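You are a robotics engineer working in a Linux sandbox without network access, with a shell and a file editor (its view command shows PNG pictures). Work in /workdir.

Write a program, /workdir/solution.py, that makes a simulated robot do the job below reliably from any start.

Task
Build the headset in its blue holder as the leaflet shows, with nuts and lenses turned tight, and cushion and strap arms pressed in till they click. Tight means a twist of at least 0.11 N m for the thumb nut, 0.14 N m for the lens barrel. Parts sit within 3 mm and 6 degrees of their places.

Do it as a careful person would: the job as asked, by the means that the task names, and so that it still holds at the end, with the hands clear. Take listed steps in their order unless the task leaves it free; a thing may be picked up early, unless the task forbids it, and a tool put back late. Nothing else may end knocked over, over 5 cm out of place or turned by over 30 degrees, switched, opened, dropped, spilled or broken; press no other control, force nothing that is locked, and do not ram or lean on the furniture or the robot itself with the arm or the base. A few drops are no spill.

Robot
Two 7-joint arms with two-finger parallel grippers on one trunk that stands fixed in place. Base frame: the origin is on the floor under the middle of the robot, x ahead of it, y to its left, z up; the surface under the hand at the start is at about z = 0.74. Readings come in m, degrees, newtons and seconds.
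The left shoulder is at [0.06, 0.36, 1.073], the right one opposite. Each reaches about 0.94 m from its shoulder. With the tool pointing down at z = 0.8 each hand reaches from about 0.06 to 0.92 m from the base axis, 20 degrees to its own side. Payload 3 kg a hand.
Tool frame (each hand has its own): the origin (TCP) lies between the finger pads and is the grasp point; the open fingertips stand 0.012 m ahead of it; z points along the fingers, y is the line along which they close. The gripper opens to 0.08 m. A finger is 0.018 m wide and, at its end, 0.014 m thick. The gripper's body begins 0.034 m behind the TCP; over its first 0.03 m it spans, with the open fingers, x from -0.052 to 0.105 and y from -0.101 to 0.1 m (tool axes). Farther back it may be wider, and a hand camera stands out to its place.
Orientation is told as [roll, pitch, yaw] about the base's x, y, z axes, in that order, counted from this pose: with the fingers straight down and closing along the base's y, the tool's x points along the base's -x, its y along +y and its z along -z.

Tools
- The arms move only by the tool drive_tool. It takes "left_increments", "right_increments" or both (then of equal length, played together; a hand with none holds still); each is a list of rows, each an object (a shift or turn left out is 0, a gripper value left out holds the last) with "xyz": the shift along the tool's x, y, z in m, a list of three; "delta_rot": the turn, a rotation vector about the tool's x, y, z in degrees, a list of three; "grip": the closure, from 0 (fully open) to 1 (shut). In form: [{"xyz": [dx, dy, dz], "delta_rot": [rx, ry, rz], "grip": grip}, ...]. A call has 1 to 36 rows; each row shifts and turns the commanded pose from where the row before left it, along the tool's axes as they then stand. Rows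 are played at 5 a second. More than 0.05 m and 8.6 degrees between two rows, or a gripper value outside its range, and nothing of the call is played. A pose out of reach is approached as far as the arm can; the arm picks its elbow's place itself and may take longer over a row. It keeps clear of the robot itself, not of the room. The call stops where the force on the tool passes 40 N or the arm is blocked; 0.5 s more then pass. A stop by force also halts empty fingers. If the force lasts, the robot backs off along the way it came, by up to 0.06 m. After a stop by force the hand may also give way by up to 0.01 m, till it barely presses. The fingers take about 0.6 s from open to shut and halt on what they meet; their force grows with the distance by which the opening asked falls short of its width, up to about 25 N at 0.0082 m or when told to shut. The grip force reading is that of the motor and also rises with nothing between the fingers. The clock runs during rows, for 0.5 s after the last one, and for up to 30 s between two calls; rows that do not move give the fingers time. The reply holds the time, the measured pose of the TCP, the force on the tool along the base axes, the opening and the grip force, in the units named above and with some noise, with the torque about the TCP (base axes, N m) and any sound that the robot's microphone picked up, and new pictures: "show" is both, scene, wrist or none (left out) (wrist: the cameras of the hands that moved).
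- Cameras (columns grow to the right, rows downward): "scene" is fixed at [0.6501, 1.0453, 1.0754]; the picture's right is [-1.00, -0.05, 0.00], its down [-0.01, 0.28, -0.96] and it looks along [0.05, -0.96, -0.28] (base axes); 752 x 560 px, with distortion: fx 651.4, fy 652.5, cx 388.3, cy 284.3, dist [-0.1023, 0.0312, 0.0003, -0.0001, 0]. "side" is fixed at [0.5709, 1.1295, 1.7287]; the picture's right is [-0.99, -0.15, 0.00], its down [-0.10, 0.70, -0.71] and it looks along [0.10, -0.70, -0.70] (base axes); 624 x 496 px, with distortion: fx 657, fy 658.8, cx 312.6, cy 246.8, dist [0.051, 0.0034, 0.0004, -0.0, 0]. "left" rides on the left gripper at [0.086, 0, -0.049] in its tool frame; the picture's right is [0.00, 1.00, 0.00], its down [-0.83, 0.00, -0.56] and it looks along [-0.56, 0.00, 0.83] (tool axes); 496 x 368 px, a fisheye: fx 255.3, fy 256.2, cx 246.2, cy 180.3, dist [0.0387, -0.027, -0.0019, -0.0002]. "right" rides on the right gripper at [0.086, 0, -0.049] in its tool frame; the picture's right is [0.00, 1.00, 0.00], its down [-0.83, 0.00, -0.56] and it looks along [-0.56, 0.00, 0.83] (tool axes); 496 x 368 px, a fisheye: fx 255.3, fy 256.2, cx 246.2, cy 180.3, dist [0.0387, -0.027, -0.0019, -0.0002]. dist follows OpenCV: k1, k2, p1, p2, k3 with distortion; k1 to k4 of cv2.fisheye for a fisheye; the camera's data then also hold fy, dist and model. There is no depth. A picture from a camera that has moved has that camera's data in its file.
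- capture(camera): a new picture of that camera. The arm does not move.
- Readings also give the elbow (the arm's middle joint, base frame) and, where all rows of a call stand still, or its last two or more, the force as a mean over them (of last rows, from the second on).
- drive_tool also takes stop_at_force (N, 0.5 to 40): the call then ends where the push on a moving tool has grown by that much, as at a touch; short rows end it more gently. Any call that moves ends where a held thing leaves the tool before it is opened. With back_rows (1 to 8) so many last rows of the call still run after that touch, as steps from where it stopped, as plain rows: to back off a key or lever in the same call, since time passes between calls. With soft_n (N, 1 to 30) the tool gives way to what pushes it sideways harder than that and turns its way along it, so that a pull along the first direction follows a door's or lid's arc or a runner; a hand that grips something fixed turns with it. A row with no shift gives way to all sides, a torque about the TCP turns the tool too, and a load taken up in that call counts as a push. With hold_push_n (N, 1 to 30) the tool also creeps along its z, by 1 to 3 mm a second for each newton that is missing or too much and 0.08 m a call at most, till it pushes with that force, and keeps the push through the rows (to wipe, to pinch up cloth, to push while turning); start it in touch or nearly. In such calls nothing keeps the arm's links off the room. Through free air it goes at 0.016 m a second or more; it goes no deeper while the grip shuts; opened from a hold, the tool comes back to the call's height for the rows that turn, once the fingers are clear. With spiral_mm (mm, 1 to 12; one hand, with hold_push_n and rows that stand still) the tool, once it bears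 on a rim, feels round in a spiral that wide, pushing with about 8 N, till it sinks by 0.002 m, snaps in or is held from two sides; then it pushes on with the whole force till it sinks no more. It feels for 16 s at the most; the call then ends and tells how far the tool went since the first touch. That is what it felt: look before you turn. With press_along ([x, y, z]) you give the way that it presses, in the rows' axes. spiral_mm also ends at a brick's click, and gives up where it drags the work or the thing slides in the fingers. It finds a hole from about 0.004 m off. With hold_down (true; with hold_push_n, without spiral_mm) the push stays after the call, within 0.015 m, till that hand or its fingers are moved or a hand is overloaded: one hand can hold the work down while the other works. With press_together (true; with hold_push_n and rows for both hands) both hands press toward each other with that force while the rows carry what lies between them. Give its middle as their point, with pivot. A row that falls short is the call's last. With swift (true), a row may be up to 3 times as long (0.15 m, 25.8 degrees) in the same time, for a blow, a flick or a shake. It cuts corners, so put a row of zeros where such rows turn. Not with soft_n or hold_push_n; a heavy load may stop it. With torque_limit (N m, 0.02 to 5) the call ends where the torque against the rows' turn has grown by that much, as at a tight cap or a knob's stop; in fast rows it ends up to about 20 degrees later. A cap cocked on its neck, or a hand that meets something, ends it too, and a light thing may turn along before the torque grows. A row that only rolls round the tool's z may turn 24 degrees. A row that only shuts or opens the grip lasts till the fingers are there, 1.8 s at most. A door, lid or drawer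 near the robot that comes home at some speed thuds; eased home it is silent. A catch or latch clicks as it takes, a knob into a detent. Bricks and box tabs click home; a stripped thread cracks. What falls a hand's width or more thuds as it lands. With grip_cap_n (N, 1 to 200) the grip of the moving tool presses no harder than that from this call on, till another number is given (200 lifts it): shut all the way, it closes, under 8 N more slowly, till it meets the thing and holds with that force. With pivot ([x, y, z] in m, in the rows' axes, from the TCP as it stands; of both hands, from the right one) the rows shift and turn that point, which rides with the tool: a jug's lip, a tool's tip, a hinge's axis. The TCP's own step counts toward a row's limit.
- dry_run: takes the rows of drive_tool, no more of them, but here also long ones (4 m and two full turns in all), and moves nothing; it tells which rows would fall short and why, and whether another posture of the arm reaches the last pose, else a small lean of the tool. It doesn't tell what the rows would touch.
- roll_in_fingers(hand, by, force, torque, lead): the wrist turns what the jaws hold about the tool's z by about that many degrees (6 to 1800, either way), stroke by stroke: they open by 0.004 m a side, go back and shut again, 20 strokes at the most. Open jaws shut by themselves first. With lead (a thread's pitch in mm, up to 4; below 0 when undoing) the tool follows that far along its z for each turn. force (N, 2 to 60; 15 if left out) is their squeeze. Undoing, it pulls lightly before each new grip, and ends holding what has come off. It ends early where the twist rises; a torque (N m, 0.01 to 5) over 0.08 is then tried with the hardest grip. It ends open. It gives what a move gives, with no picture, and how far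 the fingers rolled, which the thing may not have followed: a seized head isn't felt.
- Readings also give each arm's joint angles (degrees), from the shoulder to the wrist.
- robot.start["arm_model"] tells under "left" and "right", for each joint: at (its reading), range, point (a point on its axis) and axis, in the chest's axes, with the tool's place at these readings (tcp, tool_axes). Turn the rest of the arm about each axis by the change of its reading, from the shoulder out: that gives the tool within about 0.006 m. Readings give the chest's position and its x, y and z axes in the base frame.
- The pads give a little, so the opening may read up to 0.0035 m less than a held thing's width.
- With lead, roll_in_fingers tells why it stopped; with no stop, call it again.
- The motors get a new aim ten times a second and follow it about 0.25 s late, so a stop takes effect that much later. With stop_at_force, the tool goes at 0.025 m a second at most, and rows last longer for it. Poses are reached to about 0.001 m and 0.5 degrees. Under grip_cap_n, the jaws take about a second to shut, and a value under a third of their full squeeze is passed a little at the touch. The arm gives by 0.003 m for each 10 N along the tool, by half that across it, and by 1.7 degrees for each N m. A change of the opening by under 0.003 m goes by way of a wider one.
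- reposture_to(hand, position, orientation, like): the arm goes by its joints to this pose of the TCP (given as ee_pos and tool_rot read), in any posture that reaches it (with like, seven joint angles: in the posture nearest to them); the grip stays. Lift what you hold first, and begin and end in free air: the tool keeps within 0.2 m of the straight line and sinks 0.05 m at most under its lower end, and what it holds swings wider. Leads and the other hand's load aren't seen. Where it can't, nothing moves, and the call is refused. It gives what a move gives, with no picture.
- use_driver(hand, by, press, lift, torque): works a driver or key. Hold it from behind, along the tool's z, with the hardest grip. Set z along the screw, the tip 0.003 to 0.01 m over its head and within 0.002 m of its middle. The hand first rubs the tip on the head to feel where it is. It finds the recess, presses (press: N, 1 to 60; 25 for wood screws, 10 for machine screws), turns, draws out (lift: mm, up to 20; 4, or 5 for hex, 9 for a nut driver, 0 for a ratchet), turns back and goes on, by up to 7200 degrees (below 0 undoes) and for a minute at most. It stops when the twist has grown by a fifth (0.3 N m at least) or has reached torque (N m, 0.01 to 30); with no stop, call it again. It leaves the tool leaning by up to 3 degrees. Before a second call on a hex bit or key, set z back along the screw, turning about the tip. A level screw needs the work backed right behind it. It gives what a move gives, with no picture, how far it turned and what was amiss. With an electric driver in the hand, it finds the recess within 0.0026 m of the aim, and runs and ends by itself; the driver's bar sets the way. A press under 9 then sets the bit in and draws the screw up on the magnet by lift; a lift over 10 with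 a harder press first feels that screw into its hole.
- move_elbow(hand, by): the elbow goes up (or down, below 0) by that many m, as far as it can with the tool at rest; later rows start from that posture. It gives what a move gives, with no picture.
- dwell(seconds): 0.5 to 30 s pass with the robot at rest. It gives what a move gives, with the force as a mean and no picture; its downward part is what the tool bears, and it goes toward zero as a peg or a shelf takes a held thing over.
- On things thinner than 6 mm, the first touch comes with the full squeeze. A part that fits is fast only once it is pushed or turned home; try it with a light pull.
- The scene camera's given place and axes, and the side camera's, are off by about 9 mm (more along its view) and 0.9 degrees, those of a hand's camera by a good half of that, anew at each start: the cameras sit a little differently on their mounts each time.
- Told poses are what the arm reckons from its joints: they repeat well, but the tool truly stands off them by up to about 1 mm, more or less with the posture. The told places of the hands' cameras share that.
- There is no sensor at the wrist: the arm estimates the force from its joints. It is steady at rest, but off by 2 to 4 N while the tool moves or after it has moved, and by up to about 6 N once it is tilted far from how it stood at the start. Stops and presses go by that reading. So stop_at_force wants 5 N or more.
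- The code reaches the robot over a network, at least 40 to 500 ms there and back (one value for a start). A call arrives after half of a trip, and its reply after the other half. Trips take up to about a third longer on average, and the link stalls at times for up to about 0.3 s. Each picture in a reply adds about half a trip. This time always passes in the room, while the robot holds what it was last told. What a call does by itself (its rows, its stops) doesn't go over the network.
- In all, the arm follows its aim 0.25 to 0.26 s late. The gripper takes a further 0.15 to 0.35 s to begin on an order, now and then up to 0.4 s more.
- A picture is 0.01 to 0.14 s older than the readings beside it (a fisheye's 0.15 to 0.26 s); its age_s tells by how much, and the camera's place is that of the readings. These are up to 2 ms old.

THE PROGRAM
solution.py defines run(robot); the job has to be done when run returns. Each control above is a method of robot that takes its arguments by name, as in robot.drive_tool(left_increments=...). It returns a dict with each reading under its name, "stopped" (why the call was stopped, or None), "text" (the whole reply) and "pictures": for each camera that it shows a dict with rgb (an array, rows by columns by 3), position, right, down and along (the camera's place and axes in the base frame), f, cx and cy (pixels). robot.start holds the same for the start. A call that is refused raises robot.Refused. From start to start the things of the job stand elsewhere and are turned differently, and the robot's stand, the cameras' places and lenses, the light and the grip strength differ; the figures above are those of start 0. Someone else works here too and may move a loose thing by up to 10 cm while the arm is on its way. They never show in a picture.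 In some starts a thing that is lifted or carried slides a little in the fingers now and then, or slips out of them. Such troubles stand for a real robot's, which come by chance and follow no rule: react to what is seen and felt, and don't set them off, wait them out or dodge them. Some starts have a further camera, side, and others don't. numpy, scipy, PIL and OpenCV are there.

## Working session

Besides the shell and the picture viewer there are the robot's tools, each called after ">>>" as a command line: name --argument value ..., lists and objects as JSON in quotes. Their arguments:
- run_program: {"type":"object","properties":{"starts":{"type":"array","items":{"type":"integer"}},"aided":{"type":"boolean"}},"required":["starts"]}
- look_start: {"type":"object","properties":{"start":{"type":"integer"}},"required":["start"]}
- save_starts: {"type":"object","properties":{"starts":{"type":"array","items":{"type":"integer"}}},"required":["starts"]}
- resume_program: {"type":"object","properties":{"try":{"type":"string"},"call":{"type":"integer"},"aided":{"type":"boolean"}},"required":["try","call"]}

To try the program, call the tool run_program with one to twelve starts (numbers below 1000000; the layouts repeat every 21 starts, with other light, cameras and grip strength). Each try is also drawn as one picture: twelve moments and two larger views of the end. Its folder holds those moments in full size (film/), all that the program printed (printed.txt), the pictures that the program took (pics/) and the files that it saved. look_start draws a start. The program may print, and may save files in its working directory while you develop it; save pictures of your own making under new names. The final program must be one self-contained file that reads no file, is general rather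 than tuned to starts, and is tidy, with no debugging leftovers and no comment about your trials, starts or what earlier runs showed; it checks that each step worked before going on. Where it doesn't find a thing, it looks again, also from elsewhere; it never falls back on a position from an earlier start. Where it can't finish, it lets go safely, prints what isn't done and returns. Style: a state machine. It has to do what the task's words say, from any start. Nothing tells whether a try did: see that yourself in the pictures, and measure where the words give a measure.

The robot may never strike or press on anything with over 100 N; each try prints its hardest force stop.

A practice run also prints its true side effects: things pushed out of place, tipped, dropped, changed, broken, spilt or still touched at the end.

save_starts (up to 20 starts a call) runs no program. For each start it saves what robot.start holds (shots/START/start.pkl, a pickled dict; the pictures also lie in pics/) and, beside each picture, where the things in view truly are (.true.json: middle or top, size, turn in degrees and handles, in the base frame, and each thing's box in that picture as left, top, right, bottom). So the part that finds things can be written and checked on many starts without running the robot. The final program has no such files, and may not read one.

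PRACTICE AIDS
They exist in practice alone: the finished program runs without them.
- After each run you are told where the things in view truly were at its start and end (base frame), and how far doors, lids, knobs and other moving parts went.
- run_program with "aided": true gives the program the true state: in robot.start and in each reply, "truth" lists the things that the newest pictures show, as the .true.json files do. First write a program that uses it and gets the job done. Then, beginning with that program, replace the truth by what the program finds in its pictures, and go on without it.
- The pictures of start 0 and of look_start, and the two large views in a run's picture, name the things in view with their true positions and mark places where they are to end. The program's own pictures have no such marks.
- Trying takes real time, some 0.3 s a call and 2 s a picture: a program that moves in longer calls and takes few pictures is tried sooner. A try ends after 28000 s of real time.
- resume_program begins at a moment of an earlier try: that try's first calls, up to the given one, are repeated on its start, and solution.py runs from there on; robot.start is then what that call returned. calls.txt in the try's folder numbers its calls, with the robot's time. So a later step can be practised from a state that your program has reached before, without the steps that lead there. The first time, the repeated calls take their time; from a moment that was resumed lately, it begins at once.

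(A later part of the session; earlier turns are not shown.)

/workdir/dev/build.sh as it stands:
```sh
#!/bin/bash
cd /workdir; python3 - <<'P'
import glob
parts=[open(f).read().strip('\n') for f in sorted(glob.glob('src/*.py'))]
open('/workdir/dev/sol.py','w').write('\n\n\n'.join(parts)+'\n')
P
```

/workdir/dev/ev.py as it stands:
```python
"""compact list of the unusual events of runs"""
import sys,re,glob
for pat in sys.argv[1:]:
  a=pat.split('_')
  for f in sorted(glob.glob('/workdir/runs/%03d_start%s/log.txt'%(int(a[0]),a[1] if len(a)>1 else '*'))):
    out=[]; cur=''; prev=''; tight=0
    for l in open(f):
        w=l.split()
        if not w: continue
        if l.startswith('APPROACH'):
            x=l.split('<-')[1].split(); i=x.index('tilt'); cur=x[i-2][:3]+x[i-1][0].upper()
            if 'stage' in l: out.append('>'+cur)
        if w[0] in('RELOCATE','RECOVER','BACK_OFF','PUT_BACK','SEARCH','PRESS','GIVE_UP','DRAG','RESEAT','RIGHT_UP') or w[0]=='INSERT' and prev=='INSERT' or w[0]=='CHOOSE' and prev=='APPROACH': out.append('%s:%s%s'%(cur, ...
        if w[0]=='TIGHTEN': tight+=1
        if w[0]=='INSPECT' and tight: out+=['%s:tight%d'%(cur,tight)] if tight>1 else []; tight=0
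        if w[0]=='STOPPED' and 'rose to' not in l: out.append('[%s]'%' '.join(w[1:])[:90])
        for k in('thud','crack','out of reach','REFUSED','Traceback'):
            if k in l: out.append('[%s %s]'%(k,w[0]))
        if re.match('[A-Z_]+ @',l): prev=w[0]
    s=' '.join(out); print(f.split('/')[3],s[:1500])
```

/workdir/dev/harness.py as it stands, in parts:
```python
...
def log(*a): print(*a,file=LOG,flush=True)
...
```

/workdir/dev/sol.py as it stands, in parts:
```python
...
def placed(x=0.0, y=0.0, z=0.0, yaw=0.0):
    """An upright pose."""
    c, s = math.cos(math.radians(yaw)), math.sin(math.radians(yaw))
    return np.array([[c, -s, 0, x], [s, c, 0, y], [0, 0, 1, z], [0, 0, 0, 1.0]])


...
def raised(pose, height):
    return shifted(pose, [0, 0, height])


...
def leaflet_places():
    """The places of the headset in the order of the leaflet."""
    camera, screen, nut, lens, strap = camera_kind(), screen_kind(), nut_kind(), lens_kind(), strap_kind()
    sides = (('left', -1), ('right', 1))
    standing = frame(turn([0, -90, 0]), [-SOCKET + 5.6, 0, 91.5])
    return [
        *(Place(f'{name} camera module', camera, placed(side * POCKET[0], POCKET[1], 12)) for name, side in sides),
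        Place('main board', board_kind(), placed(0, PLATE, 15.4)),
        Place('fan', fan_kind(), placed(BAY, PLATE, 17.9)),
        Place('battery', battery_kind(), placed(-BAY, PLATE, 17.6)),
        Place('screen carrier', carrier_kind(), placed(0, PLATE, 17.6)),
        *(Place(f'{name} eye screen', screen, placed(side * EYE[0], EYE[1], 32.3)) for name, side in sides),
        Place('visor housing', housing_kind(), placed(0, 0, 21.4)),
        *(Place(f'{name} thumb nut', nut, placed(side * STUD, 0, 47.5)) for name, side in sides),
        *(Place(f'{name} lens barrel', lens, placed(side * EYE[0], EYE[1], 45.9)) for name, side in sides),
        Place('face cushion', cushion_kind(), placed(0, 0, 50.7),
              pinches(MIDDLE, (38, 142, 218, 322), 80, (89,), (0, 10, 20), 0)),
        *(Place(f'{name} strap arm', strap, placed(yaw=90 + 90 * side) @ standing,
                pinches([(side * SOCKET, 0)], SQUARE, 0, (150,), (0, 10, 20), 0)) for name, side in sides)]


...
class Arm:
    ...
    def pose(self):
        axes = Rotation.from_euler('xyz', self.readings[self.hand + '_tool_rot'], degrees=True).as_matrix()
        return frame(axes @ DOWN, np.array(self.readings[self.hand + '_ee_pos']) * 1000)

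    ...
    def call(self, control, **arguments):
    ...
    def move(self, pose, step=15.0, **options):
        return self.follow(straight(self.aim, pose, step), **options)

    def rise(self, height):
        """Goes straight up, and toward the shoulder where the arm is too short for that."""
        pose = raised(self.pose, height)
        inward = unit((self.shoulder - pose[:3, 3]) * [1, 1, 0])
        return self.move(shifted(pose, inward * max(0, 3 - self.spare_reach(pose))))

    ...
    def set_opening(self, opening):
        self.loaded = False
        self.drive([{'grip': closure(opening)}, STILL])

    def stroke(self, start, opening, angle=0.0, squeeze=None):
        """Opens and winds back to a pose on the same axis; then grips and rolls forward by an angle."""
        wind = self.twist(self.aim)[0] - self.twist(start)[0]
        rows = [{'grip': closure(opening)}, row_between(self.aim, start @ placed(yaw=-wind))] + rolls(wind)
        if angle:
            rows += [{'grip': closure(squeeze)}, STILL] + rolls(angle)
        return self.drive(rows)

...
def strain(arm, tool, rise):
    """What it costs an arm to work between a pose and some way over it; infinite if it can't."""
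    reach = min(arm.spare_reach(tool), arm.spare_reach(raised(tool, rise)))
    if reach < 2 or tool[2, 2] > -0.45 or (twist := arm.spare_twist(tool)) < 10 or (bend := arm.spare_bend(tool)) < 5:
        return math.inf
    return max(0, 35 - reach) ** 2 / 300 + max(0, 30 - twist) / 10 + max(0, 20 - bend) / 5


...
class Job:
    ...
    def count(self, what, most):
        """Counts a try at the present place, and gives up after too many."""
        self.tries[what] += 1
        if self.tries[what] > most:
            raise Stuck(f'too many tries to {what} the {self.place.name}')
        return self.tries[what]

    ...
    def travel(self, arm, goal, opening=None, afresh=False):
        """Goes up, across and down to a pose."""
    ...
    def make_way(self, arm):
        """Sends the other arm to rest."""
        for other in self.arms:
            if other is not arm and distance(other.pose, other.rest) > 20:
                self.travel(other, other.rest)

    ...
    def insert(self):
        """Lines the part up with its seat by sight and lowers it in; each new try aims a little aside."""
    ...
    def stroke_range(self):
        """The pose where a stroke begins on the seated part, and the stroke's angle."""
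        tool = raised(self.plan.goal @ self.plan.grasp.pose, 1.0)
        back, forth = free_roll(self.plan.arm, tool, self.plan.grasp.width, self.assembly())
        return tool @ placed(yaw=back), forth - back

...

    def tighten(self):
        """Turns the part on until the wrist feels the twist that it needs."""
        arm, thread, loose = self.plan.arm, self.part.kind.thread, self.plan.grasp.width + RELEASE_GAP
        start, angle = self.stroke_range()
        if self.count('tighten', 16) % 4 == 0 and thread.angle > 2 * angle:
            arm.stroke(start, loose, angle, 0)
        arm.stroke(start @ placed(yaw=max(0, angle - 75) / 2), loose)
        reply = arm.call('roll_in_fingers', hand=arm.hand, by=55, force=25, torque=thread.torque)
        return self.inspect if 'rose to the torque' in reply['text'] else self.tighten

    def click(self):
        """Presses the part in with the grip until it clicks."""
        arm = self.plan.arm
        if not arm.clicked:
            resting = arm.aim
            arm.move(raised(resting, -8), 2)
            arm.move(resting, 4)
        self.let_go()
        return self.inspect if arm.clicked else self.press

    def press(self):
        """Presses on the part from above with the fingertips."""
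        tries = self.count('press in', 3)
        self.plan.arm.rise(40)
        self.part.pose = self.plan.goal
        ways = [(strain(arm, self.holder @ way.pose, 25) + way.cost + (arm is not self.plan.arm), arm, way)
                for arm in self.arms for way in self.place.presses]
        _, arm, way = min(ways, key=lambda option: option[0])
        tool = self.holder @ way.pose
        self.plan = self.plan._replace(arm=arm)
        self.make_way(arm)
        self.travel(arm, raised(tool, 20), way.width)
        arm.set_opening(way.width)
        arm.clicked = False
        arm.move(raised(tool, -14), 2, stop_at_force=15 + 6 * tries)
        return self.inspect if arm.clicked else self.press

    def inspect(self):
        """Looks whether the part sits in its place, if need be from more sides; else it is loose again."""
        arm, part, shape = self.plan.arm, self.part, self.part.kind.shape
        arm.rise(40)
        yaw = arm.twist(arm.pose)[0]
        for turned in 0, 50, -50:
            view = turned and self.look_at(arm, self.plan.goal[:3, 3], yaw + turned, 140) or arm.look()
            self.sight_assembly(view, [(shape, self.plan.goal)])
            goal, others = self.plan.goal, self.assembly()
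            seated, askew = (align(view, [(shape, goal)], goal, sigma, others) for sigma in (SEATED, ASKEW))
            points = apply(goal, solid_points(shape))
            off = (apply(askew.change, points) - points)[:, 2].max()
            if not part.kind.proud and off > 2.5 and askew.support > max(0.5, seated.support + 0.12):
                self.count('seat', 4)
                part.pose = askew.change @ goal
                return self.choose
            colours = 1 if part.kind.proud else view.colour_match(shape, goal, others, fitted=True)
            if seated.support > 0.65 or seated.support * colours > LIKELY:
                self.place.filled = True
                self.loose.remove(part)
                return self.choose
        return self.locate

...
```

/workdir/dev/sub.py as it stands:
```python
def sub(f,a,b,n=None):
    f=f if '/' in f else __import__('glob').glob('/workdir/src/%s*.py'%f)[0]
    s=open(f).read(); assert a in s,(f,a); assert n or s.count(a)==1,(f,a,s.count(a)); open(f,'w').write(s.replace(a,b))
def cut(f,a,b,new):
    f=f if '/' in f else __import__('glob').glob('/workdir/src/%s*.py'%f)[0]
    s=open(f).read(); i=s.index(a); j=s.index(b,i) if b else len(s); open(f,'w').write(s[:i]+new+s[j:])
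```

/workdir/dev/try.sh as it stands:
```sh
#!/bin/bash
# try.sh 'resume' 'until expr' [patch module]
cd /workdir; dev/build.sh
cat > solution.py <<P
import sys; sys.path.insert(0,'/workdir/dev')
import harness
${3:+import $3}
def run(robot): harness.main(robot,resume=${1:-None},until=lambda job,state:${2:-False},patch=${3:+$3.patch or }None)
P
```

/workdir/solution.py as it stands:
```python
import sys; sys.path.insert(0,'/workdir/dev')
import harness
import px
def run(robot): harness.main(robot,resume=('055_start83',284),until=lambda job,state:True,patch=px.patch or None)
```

```bash
cd /workdir && sed 's/ q\[[^]]*\]//' runs/056_start83/log.txt | cut -c1-330
```

```text
resumed ('055_start83', 284) tighten
      TRUE thumb nut [0.759, -0.074, 0.796] yaw -134.0 tilt 0 [0.788, 0.805]
   NUT {'name': 'thumb nut', 'centre': [0.759, -0.074, 0.796], 'size': [0.016, 0.016, 0.017], 'yaw': -134.0, 'tilt': 0, 'foot_top_z': [0.788, 0.805]}
   captext 'taken' ['stopped', 'text', 'taken', 'truth', 'pictures']
  #286 630s R 11r  [757.7 -73.0 809.7] [0.2 0.1 104.6] w21.3 F [0.2 0.4 0.7] Tz -0.02 
  #287 639s R roll_in_fingers by=55 force=25 torque=0.135 [759.6 -73.5 810.2] [0.0 0.1 49.1] w24.1 F [0.8 -1.1 -0.8] Tz -0.02 fingers rolled: 55.0 | strokes: 1
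      TRUE thumb nut [0.759, -0.074, 0.796] yaw -134.0 tilt 0 [0.788, 0.805]
   NUT {'name': 'thumb nut', 'centre': [0.759, -0.074, 0.796], 'size': [0.016, 0.016, 0.017], 'yaw': -134.0, 'tilt': 0, 'foot_top_z': [0.788, 0.805]}
   captext 'taken' ['stopped', 'text', 'taken', 'truth', 'pictures']
  #289 640s R 6r  [757.9 -72.5 810.3] [-0.2 -0.1 104.5] w21.3 F [0.7 -0.3 1.4] Tz -0.11 
  #290 648s R roll_in_fingers by=55 force=25 torque=0.135 [759.4 -73.1 809.9] [0.0 -0.1 49.5] w24.1 F [-0.4 -0.4 1.6] Tz 0.09 fingers rolled: 55.0 | strokes: 1
      TRUE thumb nut [0.759, -0.074, 0.796] yaw -134.0 tilt 0 [0.788, 0.805]
   NUT {'name': 'thumb nut', 'centre': [0.759, -0.074, 0.796], 'size': [0.016, 0.016, 0.017], 'yaw': -134.0, 'tilt': 0, 'foot_top_z': [0.788, 0.805]}
   captext 'taken' ['stopped', 'text', 'taken', 'truth', 'pictures']
  #292 650s R 6r  [757.4 -72.3 809.3] [0.0 0.1 104.3] w21.3 F [-0.8 -1.8 1.8] Tz 0.10 
  #293 666s R roll_in_fingers by=55 force=25 torque=0.135 [758.6 -73.5 809.9] [0.0 -0.2 83.7] w24.1 F [0.5 -1.4 0.6] Tz -0.14 fingers rolled: 55.0 | strokes: 2
      TRUE thumb nut [0.759, -0.074, 0.796] yaw -135.0 tilt 0 [0.788, 0.805]
   NUT {'name': 'thumb nut', 'centre': [0.759, -0.074, 0.796], 'size': [0.016, 0.016, 0.017], 'yaw': -135.0, 'tilt': 0, 'foot_top_z': [0.788, 0.805]}
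   captext 'taken' ['stopped', 'text', 'taken', 'truth', 'pictures']
  #295 668s R 8r  [758.0 -72.4 810.0] [0.3 -0.1 -160.7] w21.3 F [2.0 -0.3 0.4] Tz 0.12 
  #296 670s R 2r  [758.6 -73.2 810.2] [0.3 -0.1 -160.6] w14.3 F [3.0 -0.9 0.4] Tz 0.13 
   Tz0 [-0.1, -0.03, 0.13] 36.1
  #297 671s R 3r  [758.7 -73.2 810.2] [0.2 -0.1 -164.3] w14.4 F [0.3 -0.7 2.0] Tz 0.14 
   T [-0.01, -0.24, 0.14] 35.7
  #298 672s R 3r  [758.7 -73.1 810.1] [0.1 -0.1 -168.5] w14.6 F [1.0 0.3 0.8] Tz 0.12 
   T [-0.19, -0.14, 0.12] 35.8
  #299 673s R 3r  [758.7 -73.2 810.1] [0.0 -0.1 -172.5] w14.8 F [-2.1 -1.2 0.9] Tz 0.18 
   T [0.01, -0.22, 0.18] 35.9
  #300 674s R 3r  [758.4 -73.1 810.1] [0.0 -0.1 -176.6] w15.0 F [-1.4 -0.7 -0.1] Tz 0.01 
   T [-0.11, -0.3, 0.01] 36.2
  #301 675s R 3r  [758.4 -73.1 810.1] [0.0 -0.1 179.5] w15.0 F [-0.2 -1.4 2.2] Tz -0.04 
   T [-0.1, -0.06, -0.04] 35.8
  #302 677s R 3r  [758.4 -73.2 810.1] [0.0 -0.1 175.3] w15.0 F [0.2 0.8 -0.7] Tz 0.02 
   T [-0.25, -0.18, 0.02] 36.3
  #303 678s R 3r  [758.4 -73.2 810.1] [0.1 0.2 171.4] w14.8 F [1.4 -0.8 0.5] Tz -0.09 
   T [0.01, -0.11, -0.09] 35.7
  #304 679s R 3r  [758.3 -73.2 810.1] [0.0 0.2 167.3] w14.6 F [0.9 -0.7 1.8] Tz -0.17 
   T [0.05, -0.14, -0.17] 36.2
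      TRUE thumb nut [0.759, -0.073, 0.796] yaw -136.0 tilt 0 [0.788, 0.805]
   NUT {'name': 'thumb nut', 'centre': [0.759, -0.073, 0.796], 'size': [0.016, 0.016, 0.017], 'yaw': -136.0, 'tilt': 0, 'foot_top_z': [0.788, 0.805]}
   captext 'taken' ['stopped', 'text', 'taken', 'truth', 'pictures']
  #306 681s R 5r  [758.1 -72.7 810.3] [0.1 -0.2 -160.8] w20.7 F [2.4 0.3 1.1] Tz 0.10 
  #307 682s R 2r  [758.3 -72.6 810.5] [0.1 -0.2 -160.8] w14.3 F [1.7 0.9 1.0] Tz 0.16 
   Tz0 [0.12, -0.2, 0.16] 35.6
  #308 684s R 3r  [758.2 -72.6 810.5] [0.0 -0.2 -164.6] w14.3 F [2.2 0.1 -0.6] Tz 0.32 
   T [0.09, -0.17, 0.32] 36.3
  #309 685s R 3r  [758.2 -72.6 810.5] [0.0 -0.2 -168.5] w14.6 F [0.4 -1.0 1.3] Tz 0.27 
   T [-0.01, -0.17, 0.27] 36.2
  #310 686s R 3r  [758.2 -72.6 810.5] [0.0 -0.2 -172.8] w14.8 F [0.5 0.0 2.0] Tz 0.23 
   T [-0.06, -0.33, 0.23] 36.2
  #311 687s R 3r  [758.2 -72.5 810.5] [0.0 -0.2 -176.8] w15.0 F [1.9 0.6 1.8] Tz 0.26 
   T [-0.26, -0.23, 0.26] 35.7
  #312 688s R 3r  [758.3 -72.5 810.5] [0.0 -0.2 179.3] w15.0 F [1.2 -1.0 1.8] Tz 0.07 
   T [-0.04, -0.07, 0.07] 36.3
  #313 689s R 3r  [758.3 -72.5 810.5] [0.0 -0.2 175.0] w15.0 F [0.5 -1.7 0.7] Tz -0.08 
   T [0.01, -0.27, -0.08] 36.2
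  #314 690s R 3r  [758.2 -72.6 810.5] [0.0 -0.2 171.3] w14.8 F [0.5 -2.1 1.2] Tz -0.09 
   T [0.01, -0.23, -0.09] 35.6
  #315 692s R 3r  [758.2 -72.6 810.5] [0.0 -0.3 167.1] w14.8 F [0.8 -2.4 0.1] Tz -0.16 
   T [0.18, -0.21, -0.16] 35.8
      TRUE thumb nut [0.759, -0.073, 0.796] yaw -137.0 tilt 0 [0.788, 0.805]
   NUT {'name': 'thumb nut', 'centre': [0.759, -0.073, 0.796], 'size': [0.016, 0.016, 0.017], 'yaw': -137.0, 'tilt': 0, 'foot_top_z': [0.788, 0.805]}
   captext 'taken' ['stopped', 'text', 'taken', 'truth', 'pictures']
TIGHTEN @316
```

```bash
cd /workdir && cat > dev/px.py <<'P'
from sol import *
def patch(job,log):
    arm=job.plan.arm; R=arm.robot
    def nut():
        r=R.capture(camera=arm.hand); T=r['truth']; T=T['things'] if isinstance(T,dict) else T
        for t in T:
            if 'strap' in t['name'] or 'housing' in t['name']: log('   T',t)
    nut()
    r=R.dwell(seconds=1); log(r['text'])
    arm.loaded=False
    for k in range(4):
        arm.move(raised(arm.aim,2)); nut()
P
dev/try.sh "('055_start85',428)" True px; grep -h -A5 "^PRESS" runs/05[345]_start*/log.txt | grep "saf=2\|saf=3" | sed 's/ q\[[^]]*\]//' | cut -c1-170 | head -30
```

```text
  #374 1015s L 18r saf=21 [760.7 98.0 840.5] [-0.3 -0.3 -51.2] w79.5 F [-1.1 0.9 1.3] Tz 0.15 heard: snap | STOP 18 force
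  #350 896s L 18r saf=21 [760.7 49.8 840.5] [-0.1 -0.1 -52.0] w79.7 F [-0.7 0.4 1.4] Tz -0.08 heard: snap | STOP 17 force
  #440 1093s R 19r saf=21 [760.0 -50.0 840.8] [-0.1 0.3 -51.2] w79.6 F [-1.2 0.3 1.9] Tz 0.23 heard: snap | STOP 19 force
  #369 874s R 19r saf=21 [759.9 -49.9 840.7] [-0.3 -0.2 -51.8] w80.0 F [-1.8 0.3 2.9] Tz -0.18 heard: snap | STOP 19 force
  #349 966s L 18r saf=21 [761.9 51.1 841.5] [0.4 0.0 -51.9] w79.7 F [-0.8 -0.5 3.7] Tz 0.02 heard: snap | STOP 16 force
  #1037 3568s L 18r saf=21 [759.4 51.4 839.8] [-0.2 -0.3 -51.5] w79.9 F [-2.3 1.4 2.0] Tz 0.13 heard: snap | stops so far: 1, the hardest at 40 N | STOP 18 force
  #375 947s L 19r saf=21 [760.2 50.0 840.6] [0.1 -0.2 -50.4] w79.7 F [0.3 -1.7 2.9] Tz 0.02 heard: snap | STOP 19 force
  #356 849s R 19r saf=21 [759.6 -49.6 840.6] [-0.1 -0.1 -51.6] w79.8 F [0.4 1.1 1.2] Tz 0.10 heard: snap | STOP 19 force
  #367 843s L 19r saf=21 [760.7 100.6 840.5] [0.2 0.0 -51.5] w80.0 F [-0.6 1.0 1.7] Tz -0.18 heard: snap | STOP 19 force
  #389 1047s R 18r saf=21 [760.8 0.7 841.1] [-0.9 10.0 127.7] w79.8 F [-2.5 -0.1 3.0] Tz -0.07 heard: snap | STOP 18 force
  #436 1161s R 18r saf=21 [762.3 -99.1 904.3] [-0.2 -0.1 0.3] w0.0 F [-1.3 1.2 3.9] Tz 0.00 STOP 16 force
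  #440 1171s R 18r saf=27 [762.0 -99.2 904.5] [0.1 0.2 0.4] w0.0 F [-5.3 -0.7 4.0] Tz -0.15 STOP 18 force
  #444 1180s R 18r saf=33 [762.4 -99.6 904.3] [0.2 -0.1 0.4] w0.0 F [-10.4 -4.4 29.4] Tz 0.08 
```

>>> resume_program --try "055_start85" --call 428 --aided true

```text
start 85: the program ran to its end; ended at 1153 s after 10 calls; force stops 0; side effects: hs arm1 is still touched; picture: runs/057_start85/film.png
truly, at the start (base frame, m): main board middle [0.717, 0.372, 0.746], turned -66.0 degrees; flat battery middle [0.565, 0.305, 0.745], turned 118.0 degrees; cooling fan middle [0.622, 0.211, 0.745], turned -137.0 degrees; screen carrier middle [0.92, 0.335, 0.749], turned -49.0 degrees; visor housing middle [0.902, -0.352, 0.757], turned -21.0 degrees; camera module middle [0.64, 0.083, 0.748], turned -16.0 degrees; eye screen middle [0.697, 0.147, 0.745], turned -150.0 degrees; camera module middle [0.551, 0.123, 0.748], turned 113.0 degrees; eye screen middle [0.606, 0.437, 0.745], turned -121.0 degrees; thumb nut middle [0.58, -0.138, 0.748], turned -136.0 degrees; lens barrel middle [0.641, -0.179, 0.751], turned -176.0 degrees; strap arm middle [0.572, 0.029, 0.745], turned 66.0 degrees; thumb nut middle [0.55, -0.327, 0.748], turned -102.0 degrees; lens barrel middle [0.56, -0.474, 0.751], turned 34.0 degrees; strap arm middle [0.671, -0.013, 0.745], turned -87.0 degrees; face cushion middle [0.693, -0.369, 0.767], turned -79.0 degrees
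truly, at the end (base frame, m): main board middle [0.766, 0.0, 0.764], turned -89.0 degrees; flat battery middle [0.766, 0.039, 0.764], turned 91.0 degrees; cooling fan middle [0.766, -0.039, 0.766], turned -89.0 degrees; screen carrier middle [0.766, 0.0, 0.769], turned -89.0 degrees; visor housing middle [0.76, 0.0, 0.781], turned -90.0 degrees; camera module middle [0.726, -0.048, 0.763], turned -180.0 degrees; eye screen middle [0.768, -0.032, 0.78], turned -179.0 degrees; camera module middle [0.725, 0.046, 0.761], turned 1.0 degrees; eye screen middle [0.767, 0.032, 0.779], turned -179.0 degrees; thumb nut middle [0.759, 0.073, 0.797], turned 79.0 degrees; lens barrel middle [0.767, 0.032, 0.798], turned 65.0 degrees; strap arm middle [0.759, 0.1, 0.832], turned -90.0 degrees; thumb nut middle [0.761, -0.073, 0.8], turned -97.0 degrees; lens barrel middle [0.768, -0.032, 0.799], turned 79.0 degrees; strap arm middle [0.761, -0.099, 0.837], turned 90.0 degrees; face cushion middle [0.76, 0.001, 0.82], turned -90.0 degrees
done ['left strap arm'] calls 438 real 0
```

```bash
cd /workdir && sed 's/ q\[[^]]*\]//' runs/057_start85/log.txt | cut -c1-230 | grep -v "TRUE\|^left_\|^chest"
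```

```text
resumed ('055_start85', 428) click
   T {'name': 'visor housing', 'centre': [0.761, -0.001, 0.779], 'size': [0.214, 0.096, 0.034], 'yaw': -90.0, 'tilt': 0, 'foot_top_z': [0.762, 0.796]}
   T {'name': 'strap arm', 'centre': [0.76, 0.099, 0.833], 'size': [0.011, 0.025, 0.119], 'yaw': -90.0, 'tilt': 0, 'foot_top_z': [0.773, 0.892]}
   T {'name': 'strap arm', 'centre': [0.762, -0.1, 0.833], 'size': [0.011, 0.025, 0.119], 'yaw': 90.0, 'tilt': 0, 'foot_top_z': [0.773, 0.892]}
  #430 1145s R dwell seconds=1 [761.5 -112.0 857.0] pg[1.15 -0.23 -0.68 0.06 0.05 0.03] w24.3 F [1.1 1.5 3.7] Tz 0.11 
t: 1145.0
right_ee_pos: [0.7615, -0.112, 0.857]
right_tool_rot: [0.0, -43.8, 90.4]
right_ft_force: [1.1, 1.5, 3.7]
right_mean force: [1.02, 1.42, 3.77]
right_torque: [0.16, -0.26, 0.11]
right_width: 0.0243
right_grasp_force: 30.1
right_joint angles: [-31.2, 71.4, 60.2, 85.3, -17.4, 42.0, -78.4]
right_elbow: [0.364, -0.461, 1.1352]
  #431 1146s R 2r  [761.5 -111.8 857.3] pg[0.99 -0.28 -0.41 -0.01 -0.05 0.10] w24.3 F [0.4 0.6 -1.2] Tz 0.06 
   T {'name': 'visor housing', 'centre': [0.761, -0.001, 0.779], 'size': [0.214, 0.096, 0.034], 'yaw': -90.0, 'tilt': 0, 'foot_top_z': [0.762, 0.796]}
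   T {'name': 'strap arm', 'centre': [0.76, 0.099, 0.833], 'size': [0.011, 0.025, 0.119], 'yaw': -90.0, 'tilt': 0, 'foot_top_z': [0.773, 0.892]}
   T {'name': 'strap arm', 'centre': [0.762, -0.1, 0.833], 'size': [0.011, 0.025, 0.119], 'yaw': 90.0, 'tilt': 0, 'foot_top_z': [0.773, 0.893]}
  #433 1148s R 2r  [761.6 -111.3 858.9] pg[0.63 -0.17 1.10 -0.01 -0.35 0.10] w24.3 F [-0.4 -0.2 -2.3] Tz -0.12 
   T {'name': 'visor housing', 'centre': [0.761, 0.0, 0.78], 'size': [0.214, 0.096, 0.034], 'yaw': -90.0, 'tilt': 1, 'foot_top_z': [0.762, 0.798]}
   T {'name': 'strap arm', 'centre': [0.76, 0.099, 0.832], 'size': [0.011, 0.025, 0.119], 'yaw': -90.0, 'tilt': 1, 'foot_top_z': [0.773, 0.892]}
   T {'name': 'strap arm', 'centre': [0.762, -0.1, 0.834], 'size': [0.011, 0.025, 0.119], 'yaw': 90.0, 'tilt': 0, 'foot_top_z': [0.775, 0.894]}
  #435 1150s R 2r  [761.6 -110.5 860.6] pg[-0.03 -0.17 2.71 -0.01 -0.65 0.10] w24.3 F [-1.5 3.6 -4.3] Tz -0.24 
   T {'name': 'visor housing', 'centre': [0.761, 0.0, 0.781], 'size': [0.214, 0.096, 0.034], 'yaw': -90.0, 'tilt': 1, 'foot_top_z': [0.762, 0.799]}
   T {'name': 'strap arm', 'centre': [0.76, 0.1, 0.832], 'size': [0.011, 0.025, 0.119], 'yaw': -90.0, 'tilt': 1, 'foot_top_z': [0.773, 0.892]}
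   T {'name': 'strap arm', 'centre': [0.761, -0.099, 0.836], 'size': [0.011, 0.025, 0.119], 'yaw': 90.0, 'tilt': 1, 'foot_top_z': [0.776, 0.895]}
  #437 1152s R 2r  [761.5 -110.4 861.1] pg[-0.13 -0.32 3.21 -0.09 -0.65 0.17] w24.3 F [-1.2 4.1 -5.3] Tz -0.25 
   T {'name': 'visor housing', 'centre': [0.76, 0.0, 0.781], 'size': [0.214, 0.096, 0.034], 'yaw': -90.0, 'tilt': 1, 'foot_top_z': [0.762, 0.8]}
   T {'name': 'strap arm', 'centre': [0.759, 0.1, 0.832], 'size': [0.011, 0.025, 0.119], 'yaw': -90.0, 'tilt': 1, 'foot_top_z': [0.773, 0.892]}
   T {'name': 'strap arm', 'centre': [0.761, -0.099, 0.837], 'size': [0.011, 0.025, 0.119], 'yaw': 90.0, 'tilt': 1, 'foot_top_z': [0.777, 0.896]}
CLICK @438
```

```bash
cd /workdir && python3 - <<'P'
import sys; sys.path.insert(0,'dev')
from sub import *
cut('70','    def tighten(self):','    def click(self):','''    def tighten(self):
        """Turns the part on until the wrist feels the twist that it needs.

        That twist swells and fades as the pads ride over the part's ribs, so each try grips at a new angle.
        """
        arm, thread, loose = self.plan.arm, self.part.kind.thread, self.plan.grasp.width + RELEASE_GAP
        start, angle = self.stroke_range()
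        turn_at, spare = self.count('tighten', 16) % 4, max(0, angle - 75)
        if turn_at == 0 and thread.angle > 2 * angle:
            arm.stroke(start, loose, angle, 0)
        arm.stroke(start @ placed(yaw=np.clip(spare / 2 + 11 * (turn_at - 1), 0, spare)), loose)
        reply = arm.call('roll_in_fingers', hand=arm.hand, by=55, force=25, torque=thread.torque)
        return self.inspect if 'rose to the torque' in reply['text'] else self.tighten

''')
cut('70','    def press(self):','    def inspect(self):','''    def press(self):
        """Presses on the part from above with the fingertips. If no click is heard, their height has to tell."""
        self.count('press in', 4)
        self.plan.arm.rise(40)
        self.part.pose = self.plan.goal
        ways = [(strain(arm, self.holder @ way.pose, 25) + way.cost + (arm is not self.plan.arm), arm, way)
                for arm in self.arms for way in self.place.presses]
        _, arm, way = min(ways, key=lambda option: option[0])
        tool = self.holder @ way.pose
        self.plan = self.plan._replace(arm=arm)
        self.make_way(arm)
        self.travel(arm, raised(tool, 20), way.width)
        arm.set_opening(way.width)
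        arm.clicked = False
        for force in 21, 27, 33:
            arm.move(raised(tool, -14), 2, stop_at_force=force)
            if arm.clicked:
                return self.inspect
            off = arm.pose[2, 3] - tool[2, 3]
            arm.move(raised(tool, max(off, 0) + 6))
        return self.inspect if abs(off) < 2.5 else self.locate

''')
sub('35','SQUARE, 0, (150,)','SQUARE, 0, (152,)')
P
grep -n "def cut" -A8 dev/sub.py; dev/try.sh "('055_start83',284)" "state=='approach'"
```

```text
4:def cut(f,a,b,new):
5-    f=f if '/' in f else __import__('glob').glob('/workdir/src/%s*.py'%f)[0]
6-    s=open(f).read(); i=s.index(a); j=s.index(b,i) if b else len(s); open(f,'w').write(s[:i]+new+s[j:])
```

>>> resume_program --try "055_start83" --call 284 --aided true

```text
start 83: the program ran to its end; ended at 663 s after 6 calls; force stops 0; side effects: none; picture: runs/058_start83/film.png
truly, at the start (base frame, m): main board middle [0.706, 0.314, 0.746], turned -171.0 degrees; flat battery middle [0.877, 0.081, 0.745], turned 22.0 degrees; cooling fan middle [0.836, 0.473, 0.745], turned -46.0 degrees; screen carrier middle [0.858, 0.23, 0.749], turned 75.0 degrees; visor housing middle [0.865, -0.279, 0.757], turned -64.0 degrees; camera module middle [0.615, 0.076, 0.748], turned 78.0 degrees; eye screen middle [0.562, 0.455, 0.745], turned 68.0 degrees; camera module middle [0.552, 0.311, 0.748], turned 137.0 degrees; eye screen middle [0.678, 0.179, 0.745], turned 162.0 degrees; thumb nut middle [0.648, -0.119, 0.748], turned 17.0 degrees; lens barrel middle [0.59, -0.399, 0.751], turned -23.0 degrees; strap arm middle [0.551, 0.033, 0.745], turned 87.0 degrees; thumb nut middle [0.71, -0.139, 0.748], turned -106.0 degrees; lens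 barrel middle [0.566, -0.161, 0.751], turned 148.0 degrees; strap arm middle [0.617, -0.031, 0.745], turned -108.0 degrees; face cushion middle [0.695, -0.302, 0.767], turned -93.0 degrees
truly, at the end (base frame, m): visor housing middle [0.76, -0.001, 0.779], turned -91.0 degrees; eye screen middle [0.767, -0.032, 0.778], turned -1.0 degrees; eye screen middle [0.767, 0.031, 0.778], turned 89.0 degrees; thumb nut middle [0.761, 0.072, 0.796], turned -156.0 degrees; lens barrel middle [0.59, -0.399, 0.751], turned -23.0 degrees; strap arm middle [0.551, 0.033, 0.745], turned 87.0 degrees; thumb nut middle [0.759, -0.074, 0.796], turned -134.0 degrees; lens barrel middle [0.566, -0.161, 0.751], turned 148.0 degrees; strap arm middle [0.617, -0.031, 0.745], turned -108.0 degrees; face cushion middle [0.695, -0.302, 0.767], turned -93.0 degrees; front cover middle [0.76, -0.001, 0.775], turned -91.0 degrees; leaflet middle [1.03, 0.073, 0.873], turned -87.0 degrees
done ['right thumb nut'] calls 290 real 33
```

```bash
cd /workdir && sed 's/ q\[[^]]*\]//' runs/058_start83/log.txt | cut -c1-230 | grep -v "TRUE\|^left_\|^chest"; dev/try.sh "('055_start85',428)" False; grep -h -B1 "rose to the torque asked for$" runs/05[35]_start*/log.txt | grep "torque=0.135" | sed 's/.*fingers rolled: //; s/ |.*//' | sort -n | tr '\n' ' '
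```

```text
resumed ('055_start83', 284) tighten
TIGHTEN @284
  #285 630s R 11r  [757.8 -73.2 810.3] [0.3 0.0 104.4] w21.3 F [1.2 0.2 0.8] Tz 0.02 
  #286 646s R roll_in_fingers by=55 force=25 torque=0.135 [759.5 -73.6 810.3] [0.1 -0.3 84.2] w24.1 F [1.5 -1.9 1.1] Tz 0.11 fingers rolled: 55.0 | strokes: 2
TIGHTEN @286
  #287 647s R 4r  [757.9 -72.5 810.3] [0.1 0.3 93.3] w21.3 F [0.9 -1.9 1.3] Tz -0.12 
  #288 661s R roll_in_fingers by=55 force=25 torque=0.135 [759.4 -72.7 809.9] [0.0 0.1 66.3] w25.5 F [0.7 0.5 -0.5] Tz -0.02 fingers rolled: 20.0 | strokes: 2 | stopped: the twist at the wrist rose to the torque asked for
      STOPPED the twist at the wrist rose to the torque asked for
INSPECT @288
  #289 663s R 4r  [759.1 -72.6 850.2] [0.0 0.1 66.3] w25.5 F [1.1 0.2 0.7] Tz 0.10 
     fit p290 visor housing sup 0.62 n493 [1.09 0.36 -0.09 0.00 0.02 0.05]
     fit p290 thumb nut sup 0.68 n71 [0.23 -0.22 -0.18 -0.00 0.04 -0.00]
     fit p290 thumb nut sup 0.71 n71 [0.42 0.21 -0.92 -0.23 0.82 -0.02]
CHOOSE @290
APPROACH @290 left lens barrel <- lens barrel left tilt 0 final cost 0.7 open 63 [565.9 -161.8 740.0 0.0 0.0]
1.0 1.0 1.0 2.0 2.0 2.0 2.0 2.0 2.0 2.0 2.0 10.0 11.0 11.0 11.0 11.0 11.0 11.0 16.0 20.0 20.0 20.0 20.0 21.0 21.0 28.0 29.0 35.0 38.0 42.0 
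```

>>> resume_program --try "055_start85" --call 428 --aided true

```text
start 85: the program ran to its end; ended at 1182 s after 17 calls; force stops 0; side effects: none; picture: runs/059_start85/film.png
truly, at the start (base frame, m): main board middle [0.717, 0.372, 0.746], turned -66.0 degrees; flat battery middle [0.565, 0.305, 0.745], turned 118.0 degrees; cooling fan middle [0.622, 0.211, 0.745], turned -137.0 degrees; screen carrier middle [0.92, 0.335, 0.749], turned -49.0 degrees; visor housing middle [0.902, -0.352, 0.757], turned -21.0 degrees; camera module middle [0.64, 0.083, 0.748], turned -16.0 degrees; eye screen middle [0.697, 0.147, 0.745], turned -150.0 degrees; camera module middle [0.551, 0.123, 0.748], turned 113.0 degrees; eye screen middle [0.606, 0.437, 0.745], turned -121.0 degrees; thumb nut middle [0.58, -0.138, 0.748], turned -136.0 degrees; lens barrel middle [0.641, -0.179, 0.751], turned -176.0 degrees; strap arm middle [0.572, 0.029, 0.745], turned 66.0 degrees; thumb nut middle [0.55, -0.327, 0.748], turned -102.0 degrees; lens barrel middle [0.56, -0.474, 0.751], turned 34.0 degrees; strap arm middle [0.671, -0.013, 0.745], turned -87.0 degrees; face cushion middle [0.693, -0.369, 0.767], turned -79.0 degrees
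truly, at the end (base frame, m): visor housing middle [0.761, 0.0, 0.779], turned -89.0 degrees; thumb nut middle [0.759, 0.073, 0.796], turned 79.0 degrees; lens barrel middle [0.767, 0.032, 0.797], turned 66.0 degrees; strap arm middle [0.76, 0.099, 0.833], turned -90.0 degrees; thumb nut middle [0.761, -0.073, 0.796], turned -97.0 degrees; lens barrel middle [0.768, -0.032, 0.797], turned 80.0 degrees; strap arm middle [0.762, -0.1, 0.833], turned 91.0 degrees; face cushion middle [0.761, 0.0, 0.818], turned -90.0 degrees
The headset is built.
done ['right strap arm'] calls 445 real 33
```

```bash
cd /workdir && python3 dev/ev.py 55 | sed 's/\[stopped in row[^]]*\]/[slip]/g' | cut -c1-400; grep -h "TUMBLED" runs/055_start*/log.txt | cut -c1-150
```

```text
055_start78 >armR >carL >nutR nutL:tight3 >armL
055_start79 >armL armL:relocate@41 >armR modL:relocate@74 >carL [slip] >armL
055_start80 >armR >carL [slip] nutL:recover@229 [slip] >barR cusR:press@370 >armL [slip] armL:recover@395
055_start81 >scrL >armL >carL >nutR
055_start82 >armR armR:relocate@46 >armR >carL >scrL cusR:press@352 [slip] armL:recover@366 >armR [slip] armL:recover@402 >armL
055_start83 >batL boaL:relocate@84 >carL nutR:give_up@320
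055_start84 >nutL >armR nutL:tight2 >barR >barR cusL:press@363 armR:choose@393
055_start85 >armL [slip] boaL:recover@89 >carL >scrL >houR cusR:press@385 armR:press@432 armR:press@436 armR:press@440 armR:press@444 armR:give_up@444
     TUMBLED [233, 235, 237] thumb nut merit 0.44 FAR [529.0 -156.2 748.6] yaw 18 tilt 0 flat
     TUMBLED [239, 241, 243] thumb nut merit 0.61 NEAR [528.7 -156.4 748.6] yaw -81 tilt 0 flat
     TUMBLED [398, 400, 402] strap arm merit 0.46 FAR [629.4 190.8 745.4] yaw 90 tilt 0 flat
     TUMBLED [404, 406, 408] strap arm merit 0.36 NEAR [628.8 190.8 745.4] yaw 89 tilt 0 flat
     TUMBLED [370, 372, 374] strap arm merit 0.49 FAR [591.8 -48.9 745.4] yaw 72 tilt 0 flat
     TUMBLED [376, 378, 380] strap arm merit 0.32 NEAR [590.8 -48.4 745.4] yaw 72 tilt 0 flat
     TUMBLED [406, 408, 410] strap arm merit 0.54 FAR [621.0 -186.5 745.4] yaw 149 tilt 0 flat
     TUMBLED [412, 414, 416] strap arm merit 0.46 NEAR [620.9 -187.0 745.4] yaw 149 tilt 0 flat
     TUMBLED [92, 94, 96] main board merit 0.63 FAR [710.5 310.8 746.2] yaw -70 tilt 0 flat
     TUMBLED [98, 100, 102] main board merit 0.70 NEAR [710.5 310.9 746.2] yaw -70 tilt 0 flat
```

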